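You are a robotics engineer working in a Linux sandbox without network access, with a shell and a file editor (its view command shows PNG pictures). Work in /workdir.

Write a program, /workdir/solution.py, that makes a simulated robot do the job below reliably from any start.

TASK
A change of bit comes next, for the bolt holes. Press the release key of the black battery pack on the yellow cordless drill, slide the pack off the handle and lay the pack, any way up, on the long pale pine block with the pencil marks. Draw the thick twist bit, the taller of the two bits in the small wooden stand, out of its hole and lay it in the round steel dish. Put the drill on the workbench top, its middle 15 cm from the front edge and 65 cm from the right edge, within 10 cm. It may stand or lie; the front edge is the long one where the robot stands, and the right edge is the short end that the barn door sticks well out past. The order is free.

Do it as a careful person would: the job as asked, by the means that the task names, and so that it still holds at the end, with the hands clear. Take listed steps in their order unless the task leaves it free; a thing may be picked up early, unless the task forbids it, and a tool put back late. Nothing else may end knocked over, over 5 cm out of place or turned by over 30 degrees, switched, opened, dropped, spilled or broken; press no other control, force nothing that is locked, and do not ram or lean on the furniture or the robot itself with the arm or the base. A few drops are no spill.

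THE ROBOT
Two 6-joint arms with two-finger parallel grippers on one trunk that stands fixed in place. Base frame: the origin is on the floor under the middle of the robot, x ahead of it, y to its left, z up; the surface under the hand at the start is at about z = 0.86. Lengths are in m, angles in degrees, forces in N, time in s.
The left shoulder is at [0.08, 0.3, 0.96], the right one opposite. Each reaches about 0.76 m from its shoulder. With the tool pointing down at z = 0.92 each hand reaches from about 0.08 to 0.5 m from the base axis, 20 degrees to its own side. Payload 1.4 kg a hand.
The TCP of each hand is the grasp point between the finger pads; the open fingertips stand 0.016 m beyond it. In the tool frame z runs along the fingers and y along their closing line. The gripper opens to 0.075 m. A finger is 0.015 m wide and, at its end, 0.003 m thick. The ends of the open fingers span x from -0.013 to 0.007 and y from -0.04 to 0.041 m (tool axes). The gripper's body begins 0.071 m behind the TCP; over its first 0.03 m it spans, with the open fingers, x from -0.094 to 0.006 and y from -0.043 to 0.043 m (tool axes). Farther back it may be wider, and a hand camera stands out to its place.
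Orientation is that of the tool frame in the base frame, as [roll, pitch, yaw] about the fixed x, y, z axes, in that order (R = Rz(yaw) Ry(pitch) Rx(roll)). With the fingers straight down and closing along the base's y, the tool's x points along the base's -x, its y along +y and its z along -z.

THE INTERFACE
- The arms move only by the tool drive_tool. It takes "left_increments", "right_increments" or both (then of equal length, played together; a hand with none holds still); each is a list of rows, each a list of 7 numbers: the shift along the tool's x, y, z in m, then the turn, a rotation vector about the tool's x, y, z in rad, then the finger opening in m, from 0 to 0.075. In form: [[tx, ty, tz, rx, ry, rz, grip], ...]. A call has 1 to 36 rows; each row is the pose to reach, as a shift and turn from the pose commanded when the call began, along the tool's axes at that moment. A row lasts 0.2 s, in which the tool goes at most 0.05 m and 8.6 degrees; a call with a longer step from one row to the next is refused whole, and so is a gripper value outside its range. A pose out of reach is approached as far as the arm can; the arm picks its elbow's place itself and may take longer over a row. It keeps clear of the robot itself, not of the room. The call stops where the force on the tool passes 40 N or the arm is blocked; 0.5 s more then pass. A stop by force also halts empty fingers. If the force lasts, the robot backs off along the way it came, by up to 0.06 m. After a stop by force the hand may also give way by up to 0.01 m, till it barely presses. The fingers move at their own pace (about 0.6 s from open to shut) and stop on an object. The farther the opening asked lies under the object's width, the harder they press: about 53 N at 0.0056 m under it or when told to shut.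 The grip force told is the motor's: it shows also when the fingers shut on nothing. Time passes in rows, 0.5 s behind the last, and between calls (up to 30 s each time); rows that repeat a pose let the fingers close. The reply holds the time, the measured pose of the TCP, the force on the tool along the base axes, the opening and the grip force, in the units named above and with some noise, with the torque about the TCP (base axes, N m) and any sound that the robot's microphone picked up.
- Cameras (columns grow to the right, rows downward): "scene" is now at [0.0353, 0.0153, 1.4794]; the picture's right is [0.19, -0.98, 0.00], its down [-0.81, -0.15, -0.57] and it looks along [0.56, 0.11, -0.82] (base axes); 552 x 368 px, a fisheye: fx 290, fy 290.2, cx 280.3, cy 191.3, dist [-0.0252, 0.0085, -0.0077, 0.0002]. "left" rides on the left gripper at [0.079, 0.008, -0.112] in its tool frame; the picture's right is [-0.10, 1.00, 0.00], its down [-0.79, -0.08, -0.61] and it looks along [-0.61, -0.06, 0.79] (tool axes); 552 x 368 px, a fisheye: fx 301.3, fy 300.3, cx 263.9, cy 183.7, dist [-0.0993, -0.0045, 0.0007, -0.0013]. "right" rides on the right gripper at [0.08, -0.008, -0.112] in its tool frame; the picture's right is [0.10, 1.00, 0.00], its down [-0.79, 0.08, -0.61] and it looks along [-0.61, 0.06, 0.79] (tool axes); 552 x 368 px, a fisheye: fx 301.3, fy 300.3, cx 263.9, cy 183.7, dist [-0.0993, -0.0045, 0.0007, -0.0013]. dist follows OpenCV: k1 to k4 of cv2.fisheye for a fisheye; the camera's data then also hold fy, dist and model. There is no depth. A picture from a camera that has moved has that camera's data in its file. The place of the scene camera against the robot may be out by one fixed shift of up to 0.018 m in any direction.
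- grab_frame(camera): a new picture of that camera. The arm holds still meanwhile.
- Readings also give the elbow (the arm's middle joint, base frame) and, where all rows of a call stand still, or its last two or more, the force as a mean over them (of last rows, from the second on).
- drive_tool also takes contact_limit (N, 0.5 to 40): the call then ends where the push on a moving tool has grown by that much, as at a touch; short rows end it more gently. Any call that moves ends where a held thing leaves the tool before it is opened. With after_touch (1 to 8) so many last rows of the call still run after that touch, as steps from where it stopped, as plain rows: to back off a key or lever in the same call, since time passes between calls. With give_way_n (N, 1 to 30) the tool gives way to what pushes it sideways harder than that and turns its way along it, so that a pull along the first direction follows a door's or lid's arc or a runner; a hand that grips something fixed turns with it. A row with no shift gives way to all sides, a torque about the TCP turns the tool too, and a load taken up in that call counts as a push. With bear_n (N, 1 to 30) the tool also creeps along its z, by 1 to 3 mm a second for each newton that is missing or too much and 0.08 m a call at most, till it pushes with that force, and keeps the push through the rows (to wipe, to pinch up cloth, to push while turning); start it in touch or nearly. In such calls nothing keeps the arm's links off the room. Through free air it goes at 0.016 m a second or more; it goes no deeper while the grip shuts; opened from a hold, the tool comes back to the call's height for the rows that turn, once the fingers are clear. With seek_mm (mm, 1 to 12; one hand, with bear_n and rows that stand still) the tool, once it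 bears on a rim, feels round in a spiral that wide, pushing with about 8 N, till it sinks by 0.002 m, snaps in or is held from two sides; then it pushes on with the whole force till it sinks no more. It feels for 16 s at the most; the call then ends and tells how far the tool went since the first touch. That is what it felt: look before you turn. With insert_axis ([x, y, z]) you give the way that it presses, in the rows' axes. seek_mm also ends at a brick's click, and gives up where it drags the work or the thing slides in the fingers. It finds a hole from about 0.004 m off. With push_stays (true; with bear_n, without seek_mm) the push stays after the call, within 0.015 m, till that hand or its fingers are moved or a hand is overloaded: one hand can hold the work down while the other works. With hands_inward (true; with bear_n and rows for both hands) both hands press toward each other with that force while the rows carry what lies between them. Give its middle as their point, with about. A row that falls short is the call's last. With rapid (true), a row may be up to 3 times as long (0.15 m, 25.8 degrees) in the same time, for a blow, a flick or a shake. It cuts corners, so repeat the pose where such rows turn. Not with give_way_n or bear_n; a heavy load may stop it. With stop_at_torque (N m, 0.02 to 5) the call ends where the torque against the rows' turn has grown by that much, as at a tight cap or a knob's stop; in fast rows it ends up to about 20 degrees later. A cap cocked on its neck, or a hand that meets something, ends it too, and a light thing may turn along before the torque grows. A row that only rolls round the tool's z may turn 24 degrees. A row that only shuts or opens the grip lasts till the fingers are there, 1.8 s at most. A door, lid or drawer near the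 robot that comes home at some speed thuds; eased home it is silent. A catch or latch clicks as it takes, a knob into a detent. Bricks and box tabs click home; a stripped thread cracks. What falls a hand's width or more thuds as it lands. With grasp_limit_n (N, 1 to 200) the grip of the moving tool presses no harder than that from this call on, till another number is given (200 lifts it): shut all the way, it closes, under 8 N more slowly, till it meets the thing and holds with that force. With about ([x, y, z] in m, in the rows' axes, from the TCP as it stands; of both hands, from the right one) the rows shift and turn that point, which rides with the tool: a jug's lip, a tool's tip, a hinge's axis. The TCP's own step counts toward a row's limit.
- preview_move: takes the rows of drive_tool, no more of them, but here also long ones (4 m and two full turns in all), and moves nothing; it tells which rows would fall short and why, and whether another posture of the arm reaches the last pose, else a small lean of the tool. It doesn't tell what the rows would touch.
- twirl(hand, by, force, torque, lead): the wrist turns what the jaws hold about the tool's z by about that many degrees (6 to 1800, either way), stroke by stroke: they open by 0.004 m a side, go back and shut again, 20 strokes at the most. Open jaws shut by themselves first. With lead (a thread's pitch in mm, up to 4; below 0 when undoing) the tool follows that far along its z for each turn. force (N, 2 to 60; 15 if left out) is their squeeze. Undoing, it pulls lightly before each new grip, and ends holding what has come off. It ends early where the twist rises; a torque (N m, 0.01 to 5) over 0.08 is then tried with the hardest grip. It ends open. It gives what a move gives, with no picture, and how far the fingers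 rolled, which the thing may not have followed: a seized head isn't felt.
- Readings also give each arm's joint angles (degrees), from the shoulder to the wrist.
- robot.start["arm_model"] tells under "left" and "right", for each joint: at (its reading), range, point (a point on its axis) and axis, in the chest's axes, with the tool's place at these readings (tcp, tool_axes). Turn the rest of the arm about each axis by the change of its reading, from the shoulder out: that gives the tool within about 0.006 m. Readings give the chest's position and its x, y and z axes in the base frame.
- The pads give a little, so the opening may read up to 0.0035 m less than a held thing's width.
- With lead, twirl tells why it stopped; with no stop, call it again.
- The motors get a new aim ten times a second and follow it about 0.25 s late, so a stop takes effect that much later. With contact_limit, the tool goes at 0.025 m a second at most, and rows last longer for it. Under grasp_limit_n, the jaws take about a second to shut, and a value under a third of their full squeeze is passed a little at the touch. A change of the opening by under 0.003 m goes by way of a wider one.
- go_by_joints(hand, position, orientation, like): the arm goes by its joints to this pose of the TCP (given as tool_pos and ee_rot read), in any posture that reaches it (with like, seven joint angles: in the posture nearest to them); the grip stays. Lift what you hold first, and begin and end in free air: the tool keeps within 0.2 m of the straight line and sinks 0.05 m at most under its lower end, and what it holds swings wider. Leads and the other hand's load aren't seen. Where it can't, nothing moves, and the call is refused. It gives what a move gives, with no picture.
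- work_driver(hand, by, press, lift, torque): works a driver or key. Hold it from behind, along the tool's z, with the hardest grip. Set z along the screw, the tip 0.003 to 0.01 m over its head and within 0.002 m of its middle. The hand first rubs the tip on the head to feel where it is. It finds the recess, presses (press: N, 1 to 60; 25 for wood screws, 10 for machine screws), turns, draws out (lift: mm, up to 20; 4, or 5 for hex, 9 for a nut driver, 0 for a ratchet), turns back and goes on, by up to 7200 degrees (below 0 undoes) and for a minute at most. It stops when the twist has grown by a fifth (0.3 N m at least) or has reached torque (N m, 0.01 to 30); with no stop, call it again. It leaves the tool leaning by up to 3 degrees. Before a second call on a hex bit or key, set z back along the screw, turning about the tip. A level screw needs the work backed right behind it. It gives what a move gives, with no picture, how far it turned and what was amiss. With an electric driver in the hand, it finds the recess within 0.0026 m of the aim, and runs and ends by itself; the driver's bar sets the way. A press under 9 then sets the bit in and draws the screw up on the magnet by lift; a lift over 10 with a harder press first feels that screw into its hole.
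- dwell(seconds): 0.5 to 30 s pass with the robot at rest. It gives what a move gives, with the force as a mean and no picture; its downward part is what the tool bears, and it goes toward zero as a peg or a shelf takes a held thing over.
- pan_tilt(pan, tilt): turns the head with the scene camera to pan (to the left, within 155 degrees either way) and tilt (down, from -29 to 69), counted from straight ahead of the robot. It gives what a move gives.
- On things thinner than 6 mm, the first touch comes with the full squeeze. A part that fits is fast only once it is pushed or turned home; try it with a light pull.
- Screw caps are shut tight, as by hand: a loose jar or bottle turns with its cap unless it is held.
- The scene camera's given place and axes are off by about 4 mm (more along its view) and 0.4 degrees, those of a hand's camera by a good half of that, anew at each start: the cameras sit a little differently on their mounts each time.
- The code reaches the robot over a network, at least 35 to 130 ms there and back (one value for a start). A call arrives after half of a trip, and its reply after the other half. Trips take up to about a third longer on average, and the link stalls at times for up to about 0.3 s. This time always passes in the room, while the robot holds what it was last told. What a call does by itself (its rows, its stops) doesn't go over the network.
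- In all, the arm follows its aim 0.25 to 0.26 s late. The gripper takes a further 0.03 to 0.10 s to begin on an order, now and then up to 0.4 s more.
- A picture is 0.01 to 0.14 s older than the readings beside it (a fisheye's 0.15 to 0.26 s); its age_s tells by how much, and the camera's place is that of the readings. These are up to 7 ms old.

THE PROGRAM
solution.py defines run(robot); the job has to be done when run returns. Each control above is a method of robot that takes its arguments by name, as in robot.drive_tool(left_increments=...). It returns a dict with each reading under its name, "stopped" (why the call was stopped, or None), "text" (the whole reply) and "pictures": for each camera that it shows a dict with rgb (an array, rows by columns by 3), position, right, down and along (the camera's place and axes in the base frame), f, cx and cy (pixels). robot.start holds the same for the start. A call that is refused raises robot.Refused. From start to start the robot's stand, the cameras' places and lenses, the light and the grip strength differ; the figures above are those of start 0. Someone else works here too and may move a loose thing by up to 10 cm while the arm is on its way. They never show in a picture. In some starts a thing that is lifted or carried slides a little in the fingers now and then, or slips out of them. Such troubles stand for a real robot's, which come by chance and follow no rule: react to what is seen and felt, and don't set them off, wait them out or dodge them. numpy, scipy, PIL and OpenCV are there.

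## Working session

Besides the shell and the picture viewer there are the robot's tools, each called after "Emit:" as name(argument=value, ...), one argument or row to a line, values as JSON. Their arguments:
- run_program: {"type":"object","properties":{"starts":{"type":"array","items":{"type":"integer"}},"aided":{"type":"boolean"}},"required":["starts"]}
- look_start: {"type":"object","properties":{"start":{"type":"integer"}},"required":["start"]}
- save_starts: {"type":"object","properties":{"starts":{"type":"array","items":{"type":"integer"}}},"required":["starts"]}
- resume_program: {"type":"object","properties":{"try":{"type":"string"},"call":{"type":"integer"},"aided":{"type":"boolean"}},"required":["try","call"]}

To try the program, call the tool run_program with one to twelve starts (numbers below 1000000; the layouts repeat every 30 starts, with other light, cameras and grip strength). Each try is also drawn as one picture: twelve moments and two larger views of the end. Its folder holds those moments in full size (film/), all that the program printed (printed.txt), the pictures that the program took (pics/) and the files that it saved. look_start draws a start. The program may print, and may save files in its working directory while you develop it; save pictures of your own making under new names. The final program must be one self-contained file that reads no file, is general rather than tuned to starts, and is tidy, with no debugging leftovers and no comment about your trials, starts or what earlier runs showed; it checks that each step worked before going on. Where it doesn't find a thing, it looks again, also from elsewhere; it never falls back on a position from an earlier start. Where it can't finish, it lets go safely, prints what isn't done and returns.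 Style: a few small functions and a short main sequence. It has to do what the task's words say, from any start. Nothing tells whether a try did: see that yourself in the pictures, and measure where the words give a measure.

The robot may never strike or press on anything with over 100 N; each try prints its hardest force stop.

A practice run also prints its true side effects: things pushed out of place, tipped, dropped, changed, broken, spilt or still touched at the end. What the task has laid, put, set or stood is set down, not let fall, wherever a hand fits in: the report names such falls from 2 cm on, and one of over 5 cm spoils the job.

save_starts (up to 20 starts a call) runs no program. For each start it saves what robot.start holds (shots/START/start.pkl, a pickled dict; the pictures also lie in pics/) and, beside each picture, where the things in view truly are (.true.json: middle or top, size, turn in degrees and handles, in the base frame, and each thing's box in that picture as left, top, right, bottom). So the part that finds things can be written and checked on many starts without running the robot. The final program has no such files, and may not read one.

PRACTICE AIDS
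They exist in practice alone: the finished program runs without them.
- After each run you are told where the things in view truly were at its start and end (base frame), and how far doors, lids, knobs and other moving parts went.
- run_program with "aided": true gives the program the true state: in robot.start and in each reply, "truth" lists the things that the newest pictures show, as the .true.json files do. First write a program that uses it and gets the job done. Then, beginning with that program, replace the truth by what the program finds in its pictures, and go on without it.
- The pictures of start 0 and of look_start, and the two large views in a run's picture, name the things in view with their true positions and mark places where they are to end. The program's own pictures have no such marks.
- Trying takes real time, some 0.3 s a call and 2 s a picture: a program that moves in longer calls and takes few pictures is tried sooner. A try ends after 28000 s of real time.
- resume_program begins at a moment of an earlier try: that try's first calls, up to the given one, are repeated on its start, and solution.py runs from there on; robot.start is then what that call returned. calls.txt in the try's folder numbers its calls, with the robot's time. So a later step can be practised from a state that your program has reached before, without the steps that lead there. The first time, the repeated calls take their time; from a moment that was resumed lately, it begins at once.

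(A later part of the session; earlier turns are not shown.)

Emit:
run_program(
  starts=[730033,310001,310002,310003,310004,310005,310006,310007,310008,310009,310010,310011],
)

```text
start 730033: the program ran to its end; ended at 253 s after 127 calls; force stops 0; side effects: none; picture: runs/045_start730033/film.png
truly, at the start (base frame, m): cordless drill middle [0.67, 0.075, 0.918], turned -180.0 degrees; black battery pack middle [0.67, 0.199, 0.924], turned -180.0 degrees; pine test block middle [0.46, 0.34, 0.879], turned -90.0 degrees; 3/8 inch twist bit middle [0.53, -0.112, 0.933], turned 180.0 degrees; steel parts dish middle [0.485, -0.309, 0.88], turned 180.0 degrees; workbench top top [0.645, 0.34, 0.86], turned -180.0 degrees; 1/8 inch pilot bit middle [0.53, -0.16, 0.915], turned 180.0 degrees; bit stand middle [0.53, -0.16, 0.877], turned -90.0 degrees; black battery pack release key middle [0.67, 0.177, 0.97], turned to -0.0 degrees (shut 0.0, open 9.0); hex bolt middle [0.632, -0.338, 0.888], turned -163.0 degrees; drill trigger middle [0.67, 0.062, 0.935], slid to -0.0 (shut 0.0, open 0.009); drill direction switch middle [0.665, 0.039, 0.923], slid to 0.005 (shut -0.005, open 0.005); hex bolt middle [0.652, -0.273, 0.866], turned -109.0 degrees; hex bolt middle [0.653, -0.221, 0.866], turned 83.0 degrees; drill clutch collar middle [0.67, 0.003, 0.992], turned to 0.0 degrees (shut 0.0, open 240.0); hex bolt middle [0.652, -0.154, 0.866], turned -143.0 degrees
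truly, at the end (base frame, m): cordless drill middle [0.511, 0.052, 0.918], turned 159.0 degrees; black battery pack middle [0.448, 0.323, 0.954], turned 167.0 degrees; pine test block middle [0.46, 0.34, 0.879], turned -90.0 degrees; 3/8 inch twist bit middle [0.487, -0.315, 0.89], turned 168.0 degrees; steel parts dish middle [0.487, -0.311, 0.88], turned 175.0 degrees; workbench top top [0.645, 0.34, 0.86], turned -180.0 degrees; black battery pack release key middle [0.442, 0.3, 0.999], turned to -0.0 degrees (shut 0.0, open 9.0)
truly, parts that move: black battery pack release key turns from 0 (shut) to 9 (open) degrees: -0 at the start, -0 to 9 on the way, -0 at the end; drill trigger slides from 0 (shut) to 9 (open) mm: -0 at the start, -0 to -0 on the way, -0 at the end; drill direction switch slides from -5 (shut) to 5 (open) mm: 5 at the start, 5 to 5 on the way, 5 at the end; drill clutch collar turns from 0 (shut) to 240 (open) degrees: 0 at the start, 0 to 0 on the way, 0 at the end; drill gear slider slides from 0 (shut) to 12 (open) mm: -0 at the start, -0 to -0 on the way, -0 at the end; drill chuck turns from 0 (shut) to 360 (open) degrees: 0 at the start, 0 to 0 on the way, 0 at the end; chuck sleeve turns from 0 (shut) to 180 (open) degrees: 0 at the start, 0 to 0 on the way, 0 at the end
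All done.

start 310001: the program ran to its end; ended at 255 s after 129 calls; force stops 0; side effects: none; picture: runs/045_start310001/film.png
truly, at the start (base frame, m): cordless drill middle [0.72, 0.075, 0.918], turned -180.0 degrees; black battery pack middle [0.72, 0.199, 0.924], turned -180.0 degrees; pine test block middle [0.51, 0.34, 0.879], turned -90.0 degrees; 3/8 inch twist bit middle [0.58, -0.112, 0.933], turned 180.0 degrees; steel parts dish middle [0.535, -0.309, 0.88], turned 180.0 degrees; workbench top top [0.695, 0.34, 0.86], turned -180.0 degrees; 1/8 inch pilot bit middle [0.58, -0.16, 0.915], turned 180.0 degrees; bit stand middle [0.58, -0.16, 0.877], turned -90.0 degrees; hex bolt middle [0.682, -0.338, 0.888], turned -163.0 degrees; hex bolt middle [0.702, -0.273, 0.866], turned -109.0 degrees; hex bolt middle [0.703, -0.221, 0.866], turned 83.0 degrees; hex bolt middle [0.702, -0.154, 0.866], turned -143.0 degrees; hex nut middle [0.738, -0.332, 0.864], turned 180.0 degrees; hex nut middle [0.751, -0.244, 0.864], turned -134.0 degrees; hex nut middle [0.768, -0.269, 0.864], turned -157.0 degrees; flat washer middle [0.786, -0.322, 0.861], turned -169.0 degrees
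truly, at the end (base frame, m): cordless drill middle [0.527, 0.077, 0.918], turned 164.0 degrees; black battery pack middle [0.499, 0.339, 0.954], turned 169.0 degrees; pine test block middle [0.51, 0.34, 0.879], turned -90.0 degrees; 3/8 inch twist bit middle [0.536, -0.313, 0.893], turned 156.0 degrees; steel parts dish middle [0.534, -0.309, 0.88], turned 173.0 degrees; workbench top top [0.695, 0.34, 0.86], turned -180.0 degrees; black battery pack release key middle [0.494, 0.316, 0.999], turned to -0.0 degrees (shut 0.0, open 9.0)
truly, parts that move: black battery pack release key turns from 0 (shut) to 9 (open) degrees: -0 at the start, -0 to 9 on the way, -0 at the end; drill gear slider slides from 0 (shut) to 12 (open) mm: -0 at the start, -0 to -0 on the way, -0 at the end; drill clutch collar turns from 0 (shut) to 240 (open) degrees: 0 at the start, 0 to 0 on the way, 0 at the end; drill chuck turns from 0 (shut) to 360 (open) degrees: 0 at the start, 0 to 0 on the way, 0 at the end; chuck sleeve turns from 0 (shut) to 180 (open) degrees: 0 at the start, 0 to 0 on the way, 0 at the end; drill direction switch slides from -5 (shut) to 5 (open) mm: 5 at the start, 5 to 5 on the way, 5 at the end; drill trigger slides from 0 (shut) to 9 (open) mm: -0 at the start, -0 to -0 on the way, -0 at the end
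All done.

start 310002: the program ran to its end; ended at 262 s after 132 calls; force stops 0; side effects: none; picture: runs/045_start310002/film.png
truly, at the start (base frame, m): cordless drill middle [0.72, 0.125, 0.918], turned -180.0 degrees; black battery pack middle [0.72, 0.249, 0.924], turned -180.0 degrees; pine test block middle [0.51, 0.39, 0.879], turned -90.0 degrees; 3/8 inch twist bit middle [0.58, -0.062, 0.933], turned 180.0 degrees; steel parts dish middle [0.535, -0.259, 0.88], turned 180.0 degrees; workbench top top [0.695, 0.39, 0.86], turned -180.0 degrees; bit stand middle [0.58, -0.11, 0.877], turned -90.0 degrees; 1/8 inch pilot bit middle [0.58, -0.11, 0.915], turned 180.0 degrees; hex bolt middle [0.682, -0.288, 0.888], turned -163.0 degrees; hex bolt middle [0.702, -0.223, 0.866], turned -109.0 degrees; hex bolt middle [0.703, -0.171, 0.866], turned 83.0 degrees; hex nut middle [0.738, -0.282, 0.864], turned 180.0 degrees; hex bolt middle [0.702, -0.104, 0.866], turned -143.0 degrees; hex nut middle [0.751, -0.194, 0.864], turned -134.0 degrees; hex nut middle [0.768, -0.219, 0.864], turned -157.0 degrees; flat washer middle [0.778, -0.161, 0.861], turned -125.0 degrees
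truly, at the end (base frame, m): cordless drill middle [0.563, 0.117, 0.918], turned 175.0 degrees; black battery pack middle [0.498, 0.382, 0.954], turned -178.0 degrees; pine test block middle [0.51, 0.39, 0.879], turned -90.0 degrees; 3/8 inch twist bit middle [0.539, -0.263, 0.893], turned 167.0 degrees; steel parts dish middle [0.535, -0.259, 0.88], turned 178.0 degrees; workbench top top [0.695, 0.39, 0.86], turned -180.0 degrees; black battery pack release key middle [0.499, 0.358, 0.999], turned to -0.0 degrees (shut 0.0, open 9.0)
truly, parts that move: black battery pack release key turns from 0 (shut) to 9 (open) degrees: -0 at the start, -0 to 9.1 on the way, -0 at the end; drill gear slider slides from 0 (shut) to 12 (open) mm: -0 at the start, -0 to -0 on the way, -0 at the end; drill clutch collar turns from 0 (shut) to 240 (open) degrees: 0 at the start, 0 to 0 on the way, 0 at the end; drill chuck turns from 0 (shut) to 360 (open) degrees: 0 at the start, 0 to 0 on the way, -0 at the end; chuck sleeve turns from 0 (shut) to 180 (open) degrees: 0 at the start, 0 to 0 on the way, 0 at the end; drill direction switch slides from -5 (shut) to 5 (open) mm: 5 at the start, 5 to 5 on the way, 5 at the end; drill trigger slides from 0 (shut) to 9 (open) mm: -0 at the start, -0 to -0 on the way, -0 at the end
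All done.

start 310003: the program ran to its end; ended at 326 s after 160 calls; force stops 0; side effects: none; picture: runs/045_start310003/film.png
truly, at the start (base frame, m): cordless drill middle [0.67, 0.075, 0.918], turned -180.0 degrees; black battery pack middle [0.67, 0.199, 0.924], turned -180.0 degrees; pine test block middle [0.46, 0.34, 0.879], turned -90.0 degrees; 3/8 inch twist bit middle [0.53, -0.112, 0.933], turned 180.0 degrees; steel parts dish middle [0.485, -0.309, 0.88], turned 180.0 degrees; workbench top top [0.645, 0.34, 0.86], turned -180.0 degrees; 1/8 inch pilot bit middle [0.53, -0.16, 0.915], turned 180.0 degrees; bit stand middle [0.53, -0.16, 0.877], turned -90.0 degrees; black battery pack release key middle [0.67, 0.177, 0.97], turned to -0.0 degrees (shut 0.0, open 9.0); hex bolt middle [0.632, -0.338, 0.888], turned -163.0 degrees; drill trigger middle [0.67, 0.062, 0.935], slid to -0.0 (shut 0.0, open 0.009); drill direction switch middle [0.665, 0.039, 0.923], slid to 0.005 (shut -0.005, open 0.005); hex bolt middle [0.652, -0.273, 0.866], turned -109.0 degrees; hex bolt middle [0.653, -0.221, 0.866], turned 83.0 degrees; drill clutch collar middle [0.67, 0.003, 0.992], turned to 0.0 degrees (shut 0.0, open 240.0); hex bolt middle [0.652, -0.154, 0.866], turned -143.0 degrees
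truly, at the end (base frame, m): cordless drill middle [0.489, 0.051, 0.918], turned 158.0 degrees; black battery pack middle [0.447, 0.322, 0.954], turned 167.0 degrees; pine test block middle [0.46, 0.34, 0.879], turned -90.0 degrees; 3/8 inch twist bit middle [0.486, -0.308, 0.89], turned -122.0 degrees; steel parts dish middle [0.484, -0.312, 0.88], turned -179.0 degrees; workbench top top [0.645, 0.34, 0.86], turned -180.0 degrees; black battery pack release key middle [0.442, 0.299, 0.999], turned to -0.0 degrees (shut 0.0, open 9.0)
truly, parts that move: black battery pack release key turns from 0 (shut) to 9 (open) degrees: -0 at the start, -0 to 9 on the way, -0 at the end; drill trigger slides from 0 (shut) to 9 (open) mm: -0 at the start, -0 to -0 on the way, -0 at the end; drill direction switch slides from -5 (shut) to 5 (open) mm: 5 at the start, 5 to 5 on the way, 5 at the end; drill clutch collar turns from 0 (shut) to 240 (open) degrees: 0 at the start, 0 to 0 on the way, 0 at the end; drill gear slider slides from 0 (shut) to 12 (open) mm: -0 at the start, -0 to -0 on the way, -0 at the end; drill chuck turns from 0 (shut) to 360 (open) degrees: 0 at the start, 0 to 0 on the way, -0 at the end; chuck sleeve turns from 0 (shut) to 180 (open) degrees: 0 at the start, 0 to 0 on the way, 0 at the end
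Setback: a pose was out of the right hand's reach
All done.

start 310004: the program ran to its end; ended at 257 s after 127 calls; force stops 0; side effects: none; picture: runs/045_start310004/film.png
truly, at the start (base frame, m): cordless drill middle [0.72, 0.075, 0.918], turned -180.0 degrees; black battery pack middle [0.72, 0.199, 0.924], turned -180.0 degrees; pine test block middle [0.51, 0.34, 0.879], turned -90.0 degrees; 3/8 inch twist bit middle [0.58, -0.112, 0.933], turned 180.0 degrees; steel parts dish middle [0.535, -0.309, 0.88], turned 180.0 degrees; workbench top top [0.695, 0.34, 0.86], turned -180.0 degrees; bit stand middle [0.58, -0.16, 0.877], turned -90.0 degrees; 1/8 inch pilot bit middle [0.58, -0.16, 0.915], turned 180.0 degrees; hex bolt middle [0.682, -0.338, 0.888], turned -163.0 degrees; hex bolt middle [0.702, -0.273, 0.866], turned -109.0 degrees; hex bolt middle [0.703, -0.221, 0.866], turned 83.0 degrees; hex bolt middle [0.702, -0.154, 0.866], turned -143.0 degrees; hex nut middle [0.738, -0.332, 0.864], turned 180.0 degrees; hex nut middle [0.751, -0.244, 0.864], turned -134.0 degrees; hex nut middle [0.768, -0.269, 0.864], turned -157.0 degrees; flat washer middle [0.786, -0.322, 0.861], turned -169.0 degrees
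truly, at the end (base frame, m): cordless drill middle [0.52, 0.066, 0.918], turned 170.0 degrees; black battery pack middle [0.494, 0.323, 0.954], turned 166.0 degrees; pine test block middle [0.51, 0.34, 0.879], turned -90.0 degrees; 3/8 inch twist bit middle [0.531, -0.308, 0.893], turned -169.0 degrees; steel parts dish middle [0.535, -0.311, 0.88], turned -180.0 degrees; workbench top top [0.695, 0.34, 0.86], turned -180.0 degrees; black battery pack release key middle [0.488, 0.3, 0.999], turned to -0.0 degrees (shut 0.0, open 9.0)
truly, parts that move: black battery pack release key turns from 0 (shut) to 9 (open) degrees: -0 at the start, -0 to 9 on the way, -0 at the end; drill gear slider slides from 0 (shut) to 12 (open) mm: -0 at the start, -0 to -0 on the way, -0 at the end; drill clutch collar turns from 0 (shut) to 240 (open) degrees: 0 at the start, 0 to 0 on the way, 0 at the end; drill chuck turns from 0 (shut) to 360 (open) degrees: 0 at the start, 0 to 0 on the way, -0 at the end; chuck sleeve turns from 0 (shut) to 180 (open) degrees: 0 at the start, 0 to 0 on the way, 0 at the end; drill direction switch slides from -5 (shut) to 5 (open) mm: 5 at the start, 5 to 5 on the way, 5 at the end; drill trigger slides from 0 (shut) to 9 (open) mm: -0 at the start, -0 to -0 on the way, -0 at the end
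All done.

start 310005: the program ran to its end; ended at 259 s after 128 calls; force stops 0; side effects: none; picture: runs/045_start310005/film.png
truly, at the start (base frame, m): cordless drill middle [0.72, 0.125, 0.918], turned -180.0 degrees; black battery pack middle [0.72, 0.249, 0.924], turned -180.0 degrees; pine test block middle [0.51, 0.39, 0.879], turned -90.0 degrees; 3/8 inch twist bit middle [0.58, -0.062, 0.933], turned 180.0 degrees; steel parts dish middle [0.535, -0.259, 0.88], turned 180.0 degrees; workbench top top [0.695, 0.39, 0.86], turned -180.0 degrees; 1/8 inch pilot bit middle [0.58, -0.11, 0.915], turned 180.0 degrees; bit stand middle [0.58, -0.11, 0.877], turned -90.0 degrees; hex bolt middle [0.682, -0.288, 0.888], turned -163.0 degrees; hex bolt middle [0.702, -0.223, 0.866], turned -109.0 degrees; hex bolt middle [0.702, -0.104, 0.866], turned -143.0 degrees; flat washer middle [0.778, -0.161, 0.861], turned -125.0 degrees; hex nut middle [0.774, -0.122, 0.864], turned -111.0 degrees; flat washer middle [0.804, -0.189, 0.861], turned -136.0 degrees; black battery pack release key middle [0.72, 0.227, 0.97], turned to -0.0 degrees (shut 0.0, open 9.0); flat washer middle [0.829, -0.288, 0.861], turned -180.0 degrees
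truly, at the end (base frame, m): cordless drill middle [0.532, 0.122, 0.918], turned 176.0 degrees; black battery pack middle [0.508, 0.389, 0.954], turned -180.0 degrees; pine test block middle [0.51, 0.39, 0.879], turned -90.0 degrees; 3/8 inch twist bit middle [0.537, -0.261, 0.892], turned 156.0 degrees; steel parts dish middle [0.535, -0.257, 0.88], turned 179.0 degrees; workbench top top [0.695, 0.39, 0.86], turned -180.0 degrees; black battery pack release key middle [0.508, 0.366, 0.999], turned to -0.0 degrees (shut 0.0, open 9.0)
truly, parts that move: black battery pack release key turns from 0 (shut) to 9 (open) degrees: -0 at the start, -0 to 9 on the way, -0 at the end; drill gear slider slides from 0 (shut) to 12 (open) mm: -0 at the start, -0 to -0 on the way, -0 at the end; drill clutch collar turns from 0 (shut) to 240 (open) degrees: 0 at the start, 0 to 0 on the way, 0 at the end; drill chuck turns from 0 (shut) to 360 (open) degrees: 0 at the start, 0 to 0 on the way, 0 at the end; chuck sleeve turns from 0 (shut) to 180 (open) degrees: 0 at the start, 0 to 0 on the way, 0 at the end; drill direction switch slides from -5 (shut) to 5 (open) mm: 5 at the start, 5 to 5 on the way, 5 at the end; drill trigger slides from 0 (shut) to 9 (open) mm: -0 at the start, -0 to -0 on the way, -0 at the end
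All done.

start 310006: the program ran to its end; ended at 255 s after 125 calls; force stops 0; side effects: none; picture: runs/045_start310006/film.png
truly, at the start (base frame, m): cordless drill middle [0.67, 0.075, 0.918], turned -180.0 degrees; black battery pack middle [0.67, 0.199, 0.924], turned -180.0 degrees; pine test block middle [0.46, 0.34, 0.879], turned -90.0 degrees; 3/8 inch twist bit middle [0.53, -0.112, 0.933], turned 180.0 degrees; steel parts dish middle [0.485, -0.309, 0.88], turned 180.0 degrees; workbench top top [0.645, 0.34, 0.86], turned -180.0 degrees; bit stand middle [0.53, -0.16, 0.877], turned -90.0 degrees; 1/8 inch pilot bit middle [0.53, -0.16, 0.915], turned 180.0 degrees; black battery pack release key middle [0.67, 0.177, 0.97], turned to -0.0 degrees (shut 0.0, open 9.0); hex bolt middle [0.632, -0.338, 0.888], turned -163.0 degrees; drill trigger middle [0.67, 0.062, 0.935], slid to -0.0 (shut 0.0, open 0.009); drill direction switch middle [0.665, 0.039, 0.923], slid to 0.005 (shut -0.005, open 0.005); hex bolt middle [0.652, -0.273, 0.866], turned -109.0 degrees; hex bolt middle [0.653, -0.221, 0.866], turned 83.0 degrees; drill clutch collar middle [0.67, 0.003, 0.992], turned to 0.0 degrees (shut 0.0, open 240.0); hex bolt middle [0.652, -0.154, 0.866], turned -143.0 degrees
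truly, at the end (base frame, m): cordless drill middle [0.504, 0.065, 0.918], turned 163.0 degrees; black battery pack middle [0.47, 0.349, 0.954], turned 165.0 degrees; pine test block middle [0.46, 0.34, 0.879], turned -90.0 degrees; 3/8 inch twist bit middle [0.485, -0.31, 0.89], turned 179.0 degrees; steel parts dish middle [0.484, -0.307, 0.88], turned -179.0 degrees; workbench top top [0.645, 0.34, 0.86], turned -180.0 degrees; black battery pack release key middle [0.464, 0.326, 0.999], turned to -0.0 degrees (shut 0.0, open 9.0)
truly, parts that move: black battery pack release key turns from 0 (shut) to 9 (open) degrees: -0 at the start, -0 to 9 on the way, -0 at the end; drill trigger slides from 0 (shut) to 9 (open) mm: -0 at the start, -0 to -0 on the way, -0 at the end; drill direction switch slides from -5 (shut) to 5 (open) mm: 5 at the start, 5 to 5 on the way, 5 at the end; drill clutch collar turns from 0 (shut) to 240 (open) degrees: 0 at the start, 0 to 0 on the way, 0 at the end; drill gear slider slides from 0 (shut) to 12 (open) mm: -0 at the start, -0 to -0 on the way, -0 at the end; drill chuck turns from 0 (shut) to 360 (open) degrees: 0 at the start, 0 to 0 on the way, -0 at the end; chuck sleeve turns from 0 (shut) to 180 (open) degrees: 0 at the start, 0 to 0 on the way, 0 at the end
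All done.

start 310007: the program ran to its end; ended at 270 s after 138 calls; force stops 0; side effects: none; picture: runs/045_start310007/film.png
truly, at the start (base frame, m): cordless drill middle [0.72, 0.075, 0.918], turned -180.0 degrees; black battery pack middle [0.72, 0.199, 0.924], turned -180.0 degrees; pine test block middle [0.51, 0.34, 0.879], turned -90.0 degrees; 3/8 inch twist bit middle [0.58, -0.112, 0.933], turned 180.0 degrees; steel parts dish middle [0.535, -0.309, 0.88], turned 180.0 degrees; workbench top top [0.695, 0.34, 0.86], turned -180.0 degrees; bit stand middle [0.58, -0.16, 0.877], turned -90.0 degrees; 1/8 inch pilot bit middle [0.58, -0.16, 0.915], turned 180.0 degrees; hex bolt middle [0.682, -0.338, 0.888], turned -163.0 degrees; hex bolt middle [0.702, -0.273, 0.866], turned -109.0 degrees; hex bolt middle [0.703, -0.221, 0.866], turned 83.0 degrees; hex bolt middle [0.702, -0.154, 0.866], turned -143.0 degrees; hex nut middle [0.738, -0.332, 0.864], turned 180.0 degrees; hex nut middle [0.751, -0.244, 0.864], turned -134.0 degrees; hex nut middle [0.768, -0.269, 0.864], turned -157.0 degrees; flat washer middle [0.786, -0.322, 0.861], turned -169.0 degrees
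truly, at the end (base frame, m): cordless drill middle [0.523, 0.06, 0.918], turned 168.0 degrees; black battery pack middle [0.497, 0.327, 0.954], turned 166.0 degrees; pine test block middle [0.51, 0.34, 0.879], turned -90.0 degrees; 3/8 inch twist bit middle [0.547, -0.286, 0.888], turned -103.0 degrees; steel parts dish middle [0.536, -0.308, 0.88], turned -179.0 degrees; workbench top top [0.695, 0.34, 0.86], turned -180.0 degrees; black battery pack release key middle [0.491, 0.304, 0.999], turned to -0.0 degrees (shut 0.0, open 9.0)
truly, parts that move: black battery pack release key turns from 0 (shut) to 9 (open) degrees: -0 at the start, -0 to 9 on the way, -0 at the end; drill gear slider slides from 0 (shut) to 12 (open) mm: -0 at the start, -0 to -0 on the way, -0 at the end; drill clutch collar turns from 0 (shut) to 240 (open) degrees: 0 at the start, 0 to 0 on the way, 0 at the end; drill chuck turns from 0 (shut) to 360 (open) degrees: 0 at the start, 0 to 0 on the way, -0 at the end; chuck sleeve turns from 0 (shut) to 180 (open) degrees: 0 at the start, 0 to 0 on the way, 0 at the end; drill direction switch slides from -5 (shut) to 5 (open) mm: 5 at the start, 5 to 5 on the way, 5 at the end; drill trigger slides from 0 (shut) to 9 (open) mm: -0 at the start, -0 to -0 on the way, -0 at the end
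All done.

start 310008: the program ran to its end; ended at 266 s after 138 calls; force stops 0; side effects: none; picture: runs/045_start310008/film.png
truly, at the start (base frame, m): cordless drill middle [0.72, 0.125, 0.918], turned -180.0 degrees; black battery pack middle [0.72, 0.249, 0.924], turned -180.0 degrees; pine test block middle [0.51, 0.39, 0.879], turned -90.0 degrees; 3/8 inch twist bit middle [0.58, -0.062, 0.933], turned 180.0 degrees; steel parts dish middle [0.535, -0.259, 0.88], turned 180.0 degrees; workbench top top [0.695, 0.39, 0.86], turned -180.0 degrees; bit stand middle [0.58, -0.11, 0.877], turned -90.0 degrees; 1/8 inch pilot bit middle [0.58, -0.11, 0.915], turned 180.0 degrees; hex bolt middle [0.682, -0.288, 0.888], turned -163.0 degrees; hex bolt middle [0.702, -0.223, 0.866], turned -109.0 degrees; hex bolt middle [0.703, -0.171, 0.866], turned 83.0 degrees; hex nut middle [0.738, -0.282, 0.864], turned 180.0 degrees; hex bolt middle [0.702, -0.104, 0.866], turned -143.0 degrees; hex nut middle [0.751, -0.194, 0.864], turned -134.0 degrees; hex nut middle [0.768, -0.219, 0.864], turned -157.0 degrees; flat washer middle [0.778, -0.161, 0.861], turned -125.0 degrees
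truly, at the end (base frame, m): cordless drill middle [0.534, 0.111, 0.918], turned 175.0 degrees; black battery pack middle [0.496, 0.379, 0.954], turned -179.0 degrees; pine test block middle [0.51, 0.39, 0.879], turned -90.0 degrees; 3/8 inch twist bit middle [0.538, -0.248, 0.886], turned -143.0 degrees; steel parts dish middle [0.532, -0.256, 0.88], turned 175.0 degrees; workbench top top [0.695, 0.39, 0.86], turned -180.0 degrees; black battery pack release key middle [0.497, 0.355, 0.999], turned to -0.0 degrees (shut 0.0, open 9.0)
truly, parts that move: black battery pack release key turns from 0 (shut) to 9 (open) degrees: -0 at the start, -0 to 9 on the way, -0 at the end; drill gear slider slides from 0 (shut) to 12 (open) mm: -0 at the start, -0 to -0 on the way, -0 at the end; drill clutch collar turns from 0 (shut) to 240 (open) degrees: 0 at the start, 0 to 0 on the way, 0 at the end; drill chuck turns from 0 (shut) to 360 (open) degrees: 0 at the start, 0 to 0 on the way, -0 at the end; chuck sleeve turns from 0 (shut) to 180 (open) degrees: 0 at the start, 0 to 0 on the way, 0 at the end; drill direction switch slides from -5 (shut) to 5 (open) mm: 5 at the start, 5 to 5 on the way, 5 at the end; drill trigger slides from 0 (shut) to 9 (open) mm: -0 at the start, -0 to -0 on the way, -0 at the end
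All done.

start 310009: the program ran to its end; ended at 261 s after 125 calls; force stops 0; side effects: none; picture: runs/045_start310009/film.png
truly, at the start (base frame, m): cordless drill middle [0.67, 0.075, 0.918], turned -180.0 degrees; black battery pack middle [0.67, 0.199, 0.924], turned -180.0 degrees; pine test block middle [0.46, 0.34, 0.879], turned -90.0 degrees; 3/8 inch twist bit middle [0.53, -0.112, 0.933], turned 180.0 degrees; steel parts dish middle [0.485, -0.309, 0.88], turned 180.0 degrees; workbench top top [0.645, 0.34, 0.86], turned -180.0 degrees; bit stand middle [0.53, -0.16, 0.877], turned -90.0 degrees; 1/8 inch pilot bit middle [0.53, -0.16, 0.915], turned 180.0 degrees; black battery pack release key middle [0.67, 0.177, 0.97], turned to -0.0 degrees (shut 0.0, open 9.0); drill trigger middle [0.67, 0.062, 0.935], slid to -0.0 (shut 0.0, open 0.009); hex bolt middle [0.632, -0.338, 0.888], turned -163.0 degrees; drill direction switch middle [0.665, 0.039, 0.923], slid to 0.005 (shut -0.005, open 0.005); hex bolt middle [0.652, -0.273, 0.866], turned -109.0 degrees; hex bolt middle [0.653, -0.221, 0.866], turned 83.0 degrees; drill clutch collar middle [0.67, 0.003, 0.992], turned to 0.0 degrees (shut 0.0, open 240.0); hex bolt middle [0.652, -0.154, 0.866], turned -143.0 degrees
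truly, at the end (base frame, m): cordless drill middle [0.508, 0.063, 0.918], turned 163.0 degrees; black battery pack middle [0.441, 0.334, 0.954], turned 166.0 degrees; pine test block middle [0.46, 0.34, 0.879], turned -90.0 degrees; 3/8 inch twist bit middle [0.49, -0.326, 0.887], turned 154.0 degrees; steel parts dish middle [0.484, -0.309, 0.88], turned -179.0 degrees; workbench top top [0.645, 0.34, 0.86], turned -180.0 degrees; black battery pack release key middle [0.436, 0.312, 0.999], turned to -0.0 degrees (shut 0.0, open 9.0)
truly, parts that move: black battery pack release key turns from 0 (shut) to 9 (open) degrees: -0 at the start, -0 to 9 on the way, -0 at the end; drill trigger slides from 0 (shut) to 9 (open) mm: -0 at the start, -0 to -0 on the way, -0 at the end; drill direction switch slides from -5 (shut) to 5 (open) mm: 5 at the start, 5 to 5 on the way, 5 at the end; drill clutch collar turns from 0 (shut) to 240 (open) degrees: 0 at the start, 0 to 0 on the way, 0 at the end; drill gear slider slides from 0 (shut) to 12 (open) mm: -0 at the start, -0 to -0 on the way, -0 at the end; drill chuck turns from 0 (shut) to 360 (open) degrees: 0 at the start, 0 to 0 on the way, 0 at the end; chuck sleeve turns from 0 (shut) to 180 (open) degrees: 0 at the start, 0 to 0 on the way, 0 at the end
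All done.

start 310010: the program ran to its end; ended at 259 s after 127 calls; force stops 0; side effects: none; picture: runs/045_start310010/film.png
truly, at the start (base frame, m): cordless drill middle [0.72, 0.075, 0.918], turned -180.0 degrees; black battery pack middle [0.72, 0.199, 0.924], turned -180.0 degrees; pine test block middle [0.51, 0.34, 0.879], turned -90.0 degrees; 3/8 inch twist bit middle [0.58, -0.112, 0.933], turned 180.0 degrees; steel parts dish middle [0.535, -0.309, 0.88], turned 180.0 degrees; workbench top top [0.695, 0.34, 0.86], turned -180.0 degrees; bit stand middle [0.58, -0.16, 0.877], turned -90.0 degrees; 1/8 inch pilot bit middle [0.58, -0.16, 0.915], turned 180.0 degrees; hex bolt middle [0.682, -0.338, 0.888], turned -163.0 degrees; hex bolt middle [0.702, -0.273, 0.866], turned -109.0 degrees; hex bolt middle [0.703, -0.221, 0.866], turned 83.0 degrees; hex bolt middle [0.702, -0.154, 0.866], turned -143.0 degrees; hex nut middle [0.738, -0.332, 0.864], turned 180.0 degrees; hex nut middle [0.751, -0.244, 0.864], turned -134.0 degrees; hex nut middle [0.768, -0.269, 0.864], turned -157.0 degrees; flat washer middle [0.786, -0.322, 0.861], turned -169.0 degrees
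truly, at the end (base frame, m): cordless drill middle [0.541, 0.073, 0.918], turned 169.0 degrees; black battery pack middle [0.499, 0.328, 0.954], turned 166.0 degrees; pine test block middle [0.51, 0.34, 0.879], turned -90.0 degrees; 3/8 inch twist bit middle [0.536, -0.305, 0.893], turned -159.0 degrees; steel parts dish middle [0.534, -0.309, 0.88], turned -176.0 degrees; workbench top top [0.695, 0.34, 0.86], turned -180.0 degrees; black battery pack release key middle [0.493, 0.305, 0.999], turned to -0.0 degrees (shut 0.0, open 9.0)
truly, parts that move: black battery pack release key turns from 0 (shut) to 9 (open) degrees: -0 at the start, -0 to 9 on the way, -0 at the end; drill gear slider slides from 0 (shut) to 12 (open) mm: -0 at the start, -0 to -0 on the way, -0 at the end; drill clutch collar turns from 0 (shut) to 240 (open) degrees: 0 at the start, 0 to 0 on the way, 0 at the end; drill chuck turns from 0 (shut) to 360 (open) degrees: 0 at the start, 0 to 0 on the way, 0 at the end; chuck sleeve turns from 0 (shut) to 180 (open) degrees: 0 at the start, 0 to 0 on the way, 0 at the end; drill direction switch slides from -5 (shut) to 5 (open) mm: 5 at the start, 5 to 5 on the way, 5 at the end; drill trigger slides from 0 (shut) to 9 (open) mm: -0 at the start, -0 to -0 on the way, -0 at the end
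All done.

start 310011: the program ran to its end; ended at 284 s after 137 calls; force stops 0; side effects: none; picture: runs/045_start310011/film.png
truly, at the start (base frame, m): cordless drill middle [0.72, 0.075, 0.918], turned -180.0 degrees; black battery pack middle [0.72, 0.199, 0.924], turned -180.0 degrees; pine test block middle [0.51, 0.34, 0.879], turned -90.0 degrees; 3/8 inch twist bit middle [0.58, -0.112, 0.933], turned 180.0 degrees; steel parts dish middle [0.535, -0.309, 0.88], turned 180.0 degrees; workbench top top [0.695, 0.34, 0.86], turned -180.0 degrees; bit stand middle [0.58, -0.16, 0.877], turned -90.0 degrees; 1/8 inch pilot bit middle [0.58, -0.16, 0.915], turned 180.0 degrees; hex bolt middle [0.682, -0.338, 0.888], turned -163.0 degrees; hex bolt middle [0.702, -0.273, 0.866], turned -109.0 degrees; hex bolt middle [0.703, -0.221, 0.866], turned 83.0 degrees; hex bolt middle [0.702, -0.154, 0.866], turned -143.0 degrees; hex nut middle [0.738, -0.332, 0.864], turned 180.0 degrees; hex nut middle [0.751, -0.244, 0.864], turned -134.0 degrees; flat washer middle [0.786, -0.322, 0.861], turned -169.0 degrees; flat washer middle [0.778, -0.211, 0.861], turned -125.0 degrees
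truly, at the end (base frame, m): cordless drill middle [0.536, 0.07, 0.918], turned 170.0 degrees; black battery pack middle [0.496, 0.342, 0.954], turned 168.0 degrees; pine test block middle [0.51, 0.34, 0.879], turned -90.0 degrees; 3/8 inch twist bit middle [0.537, -0.307, 0.886], turned -133.0 degrees; steel parts dish middle [0.535, -0.315, 0.88], turned 179.0 degrees; workbench top top [0.695, 0.34, 0.86], turned -180.0 degrees; black battery pack release key middle [0.491, 0.319, 0.999], turned to -0.0 degrees (shut 0.0, open 9.0)
truly, parts that move: black battery pack release key turns from 0 (shut) to 9 (open) degrees: -0 at the start, -0 to 9 on the way, -0 at the end; drill gear slider slides from 0 (shut) to 12 (open) mm: -0 at the start, -0 to -0 on the way, -0 at the end; drill clutch collar turns from 0 (shut) to 240 (open) degrees: 0 at the start, 0 to 0 on the way, 0 at the end; drill chuck turns from 0 (shut) to 360 (open) degrees: 0 at the start, 0 to 0 on the way, 0 at the end; chuck sleeve turns from 0 (shut) to 180 (open) degrees: 0 at the start, 0 to 0 on the way, 0 at the end; drill direction switch slides from -5 (shut) to 5 (open) mm: 5 at the start, 5 to 5 on the way, 5 at the end; drill trigger slides from 0 (shut) to 9 (open) mm: -0 at the start, -0 to -0 on the way, -0 at the end
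All done.
```

```bash
cd /workdir; md5sum solution.py runs/045_start310011/solution.py; ls runs/045_start310003/pics/*.png | xargs -n1 basename | sed 's/.png//' | tr '\n' ' '; echo; python3 -c "
import numpy as np
d=[(.511,.052,.5,.04),(.527,.077,.55,.04),(.563,.117,.55,.09),(.489,.051,.5,.04),(.52,.066,.55,.04),(.532,.122,.55,.09),(.504,.065,.5,.04),(.523,.06,.55,.04),(.534,.111,.55,.09),(.508,.063,.5,.04),(.541,.073,.55,.04),(.536,.07,.55,.04)]
print('drill off goal, cm:',[round(100*float(np.hypot(a-c,b-e)),1) for a,b,c,e in d])"
```

```text
0d789f2530d02778468425d2d669f35d  solution.py
0d789f2530d02778468425d2d669f35d  runs/045_start310011/solution.py
000_left 000_right 000_scene 009_scene 012_scene 014_right 018_scene 020_right 031_right 036_right 050_scene 053_scene 055_left 059_scene 061_left 083_scene 086_scene 088_left 091_scene 093_left 118_scene 121_scene 123_left 126_scene 128_left 140_scene 142_right 146_scene 148_right 169_scene 188_scene 
drill off goal, cm: [1.6, 4.4, 3.0, 1.6, 4.0, 3.7, 2.5, 3.4, 2.6, 2.4, 3.4, 3.3]
```

View /workdir/runs/045_start310003/film.png

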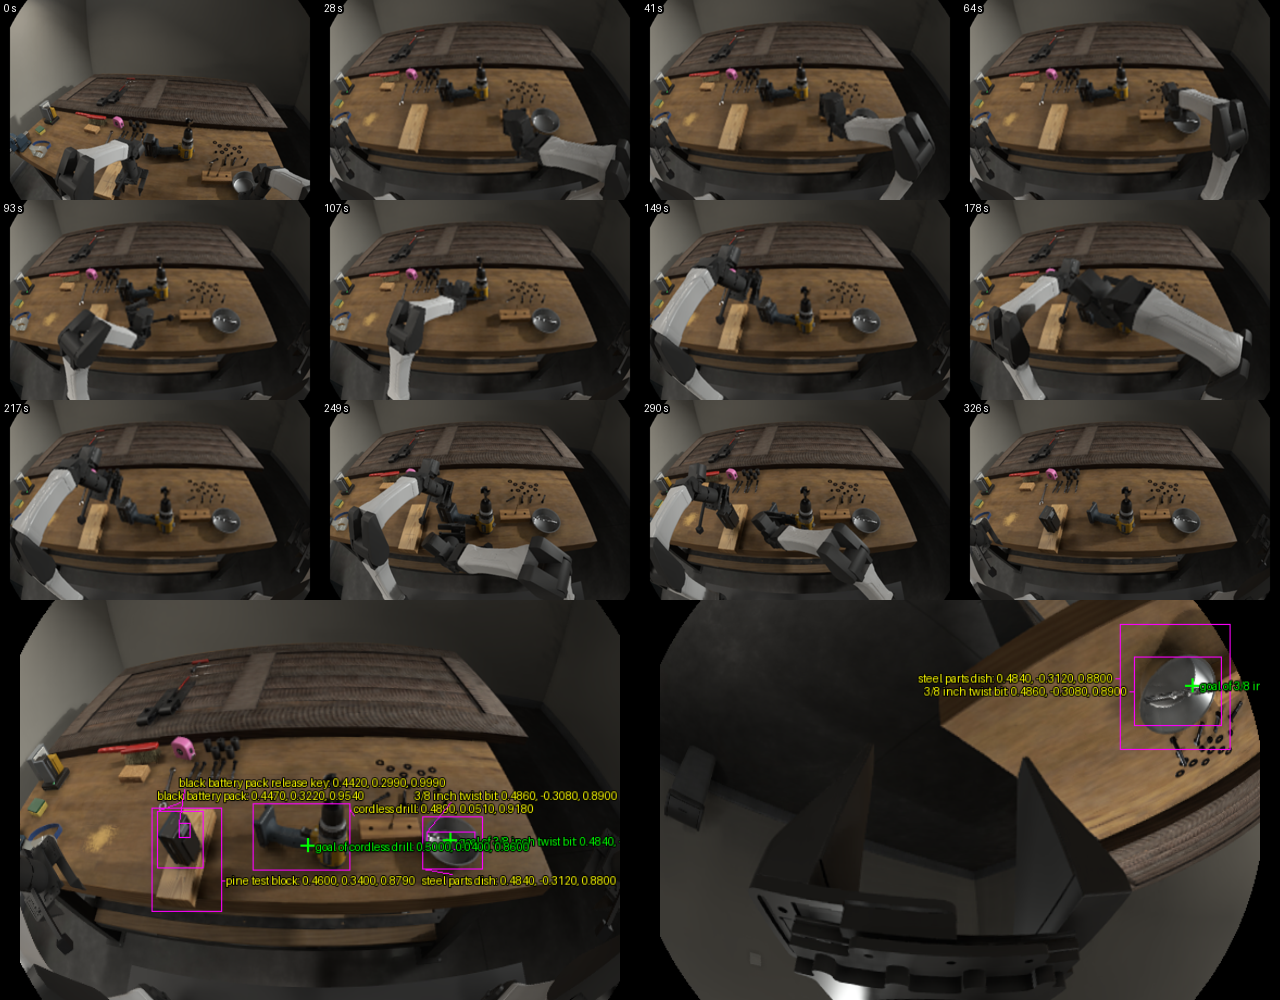

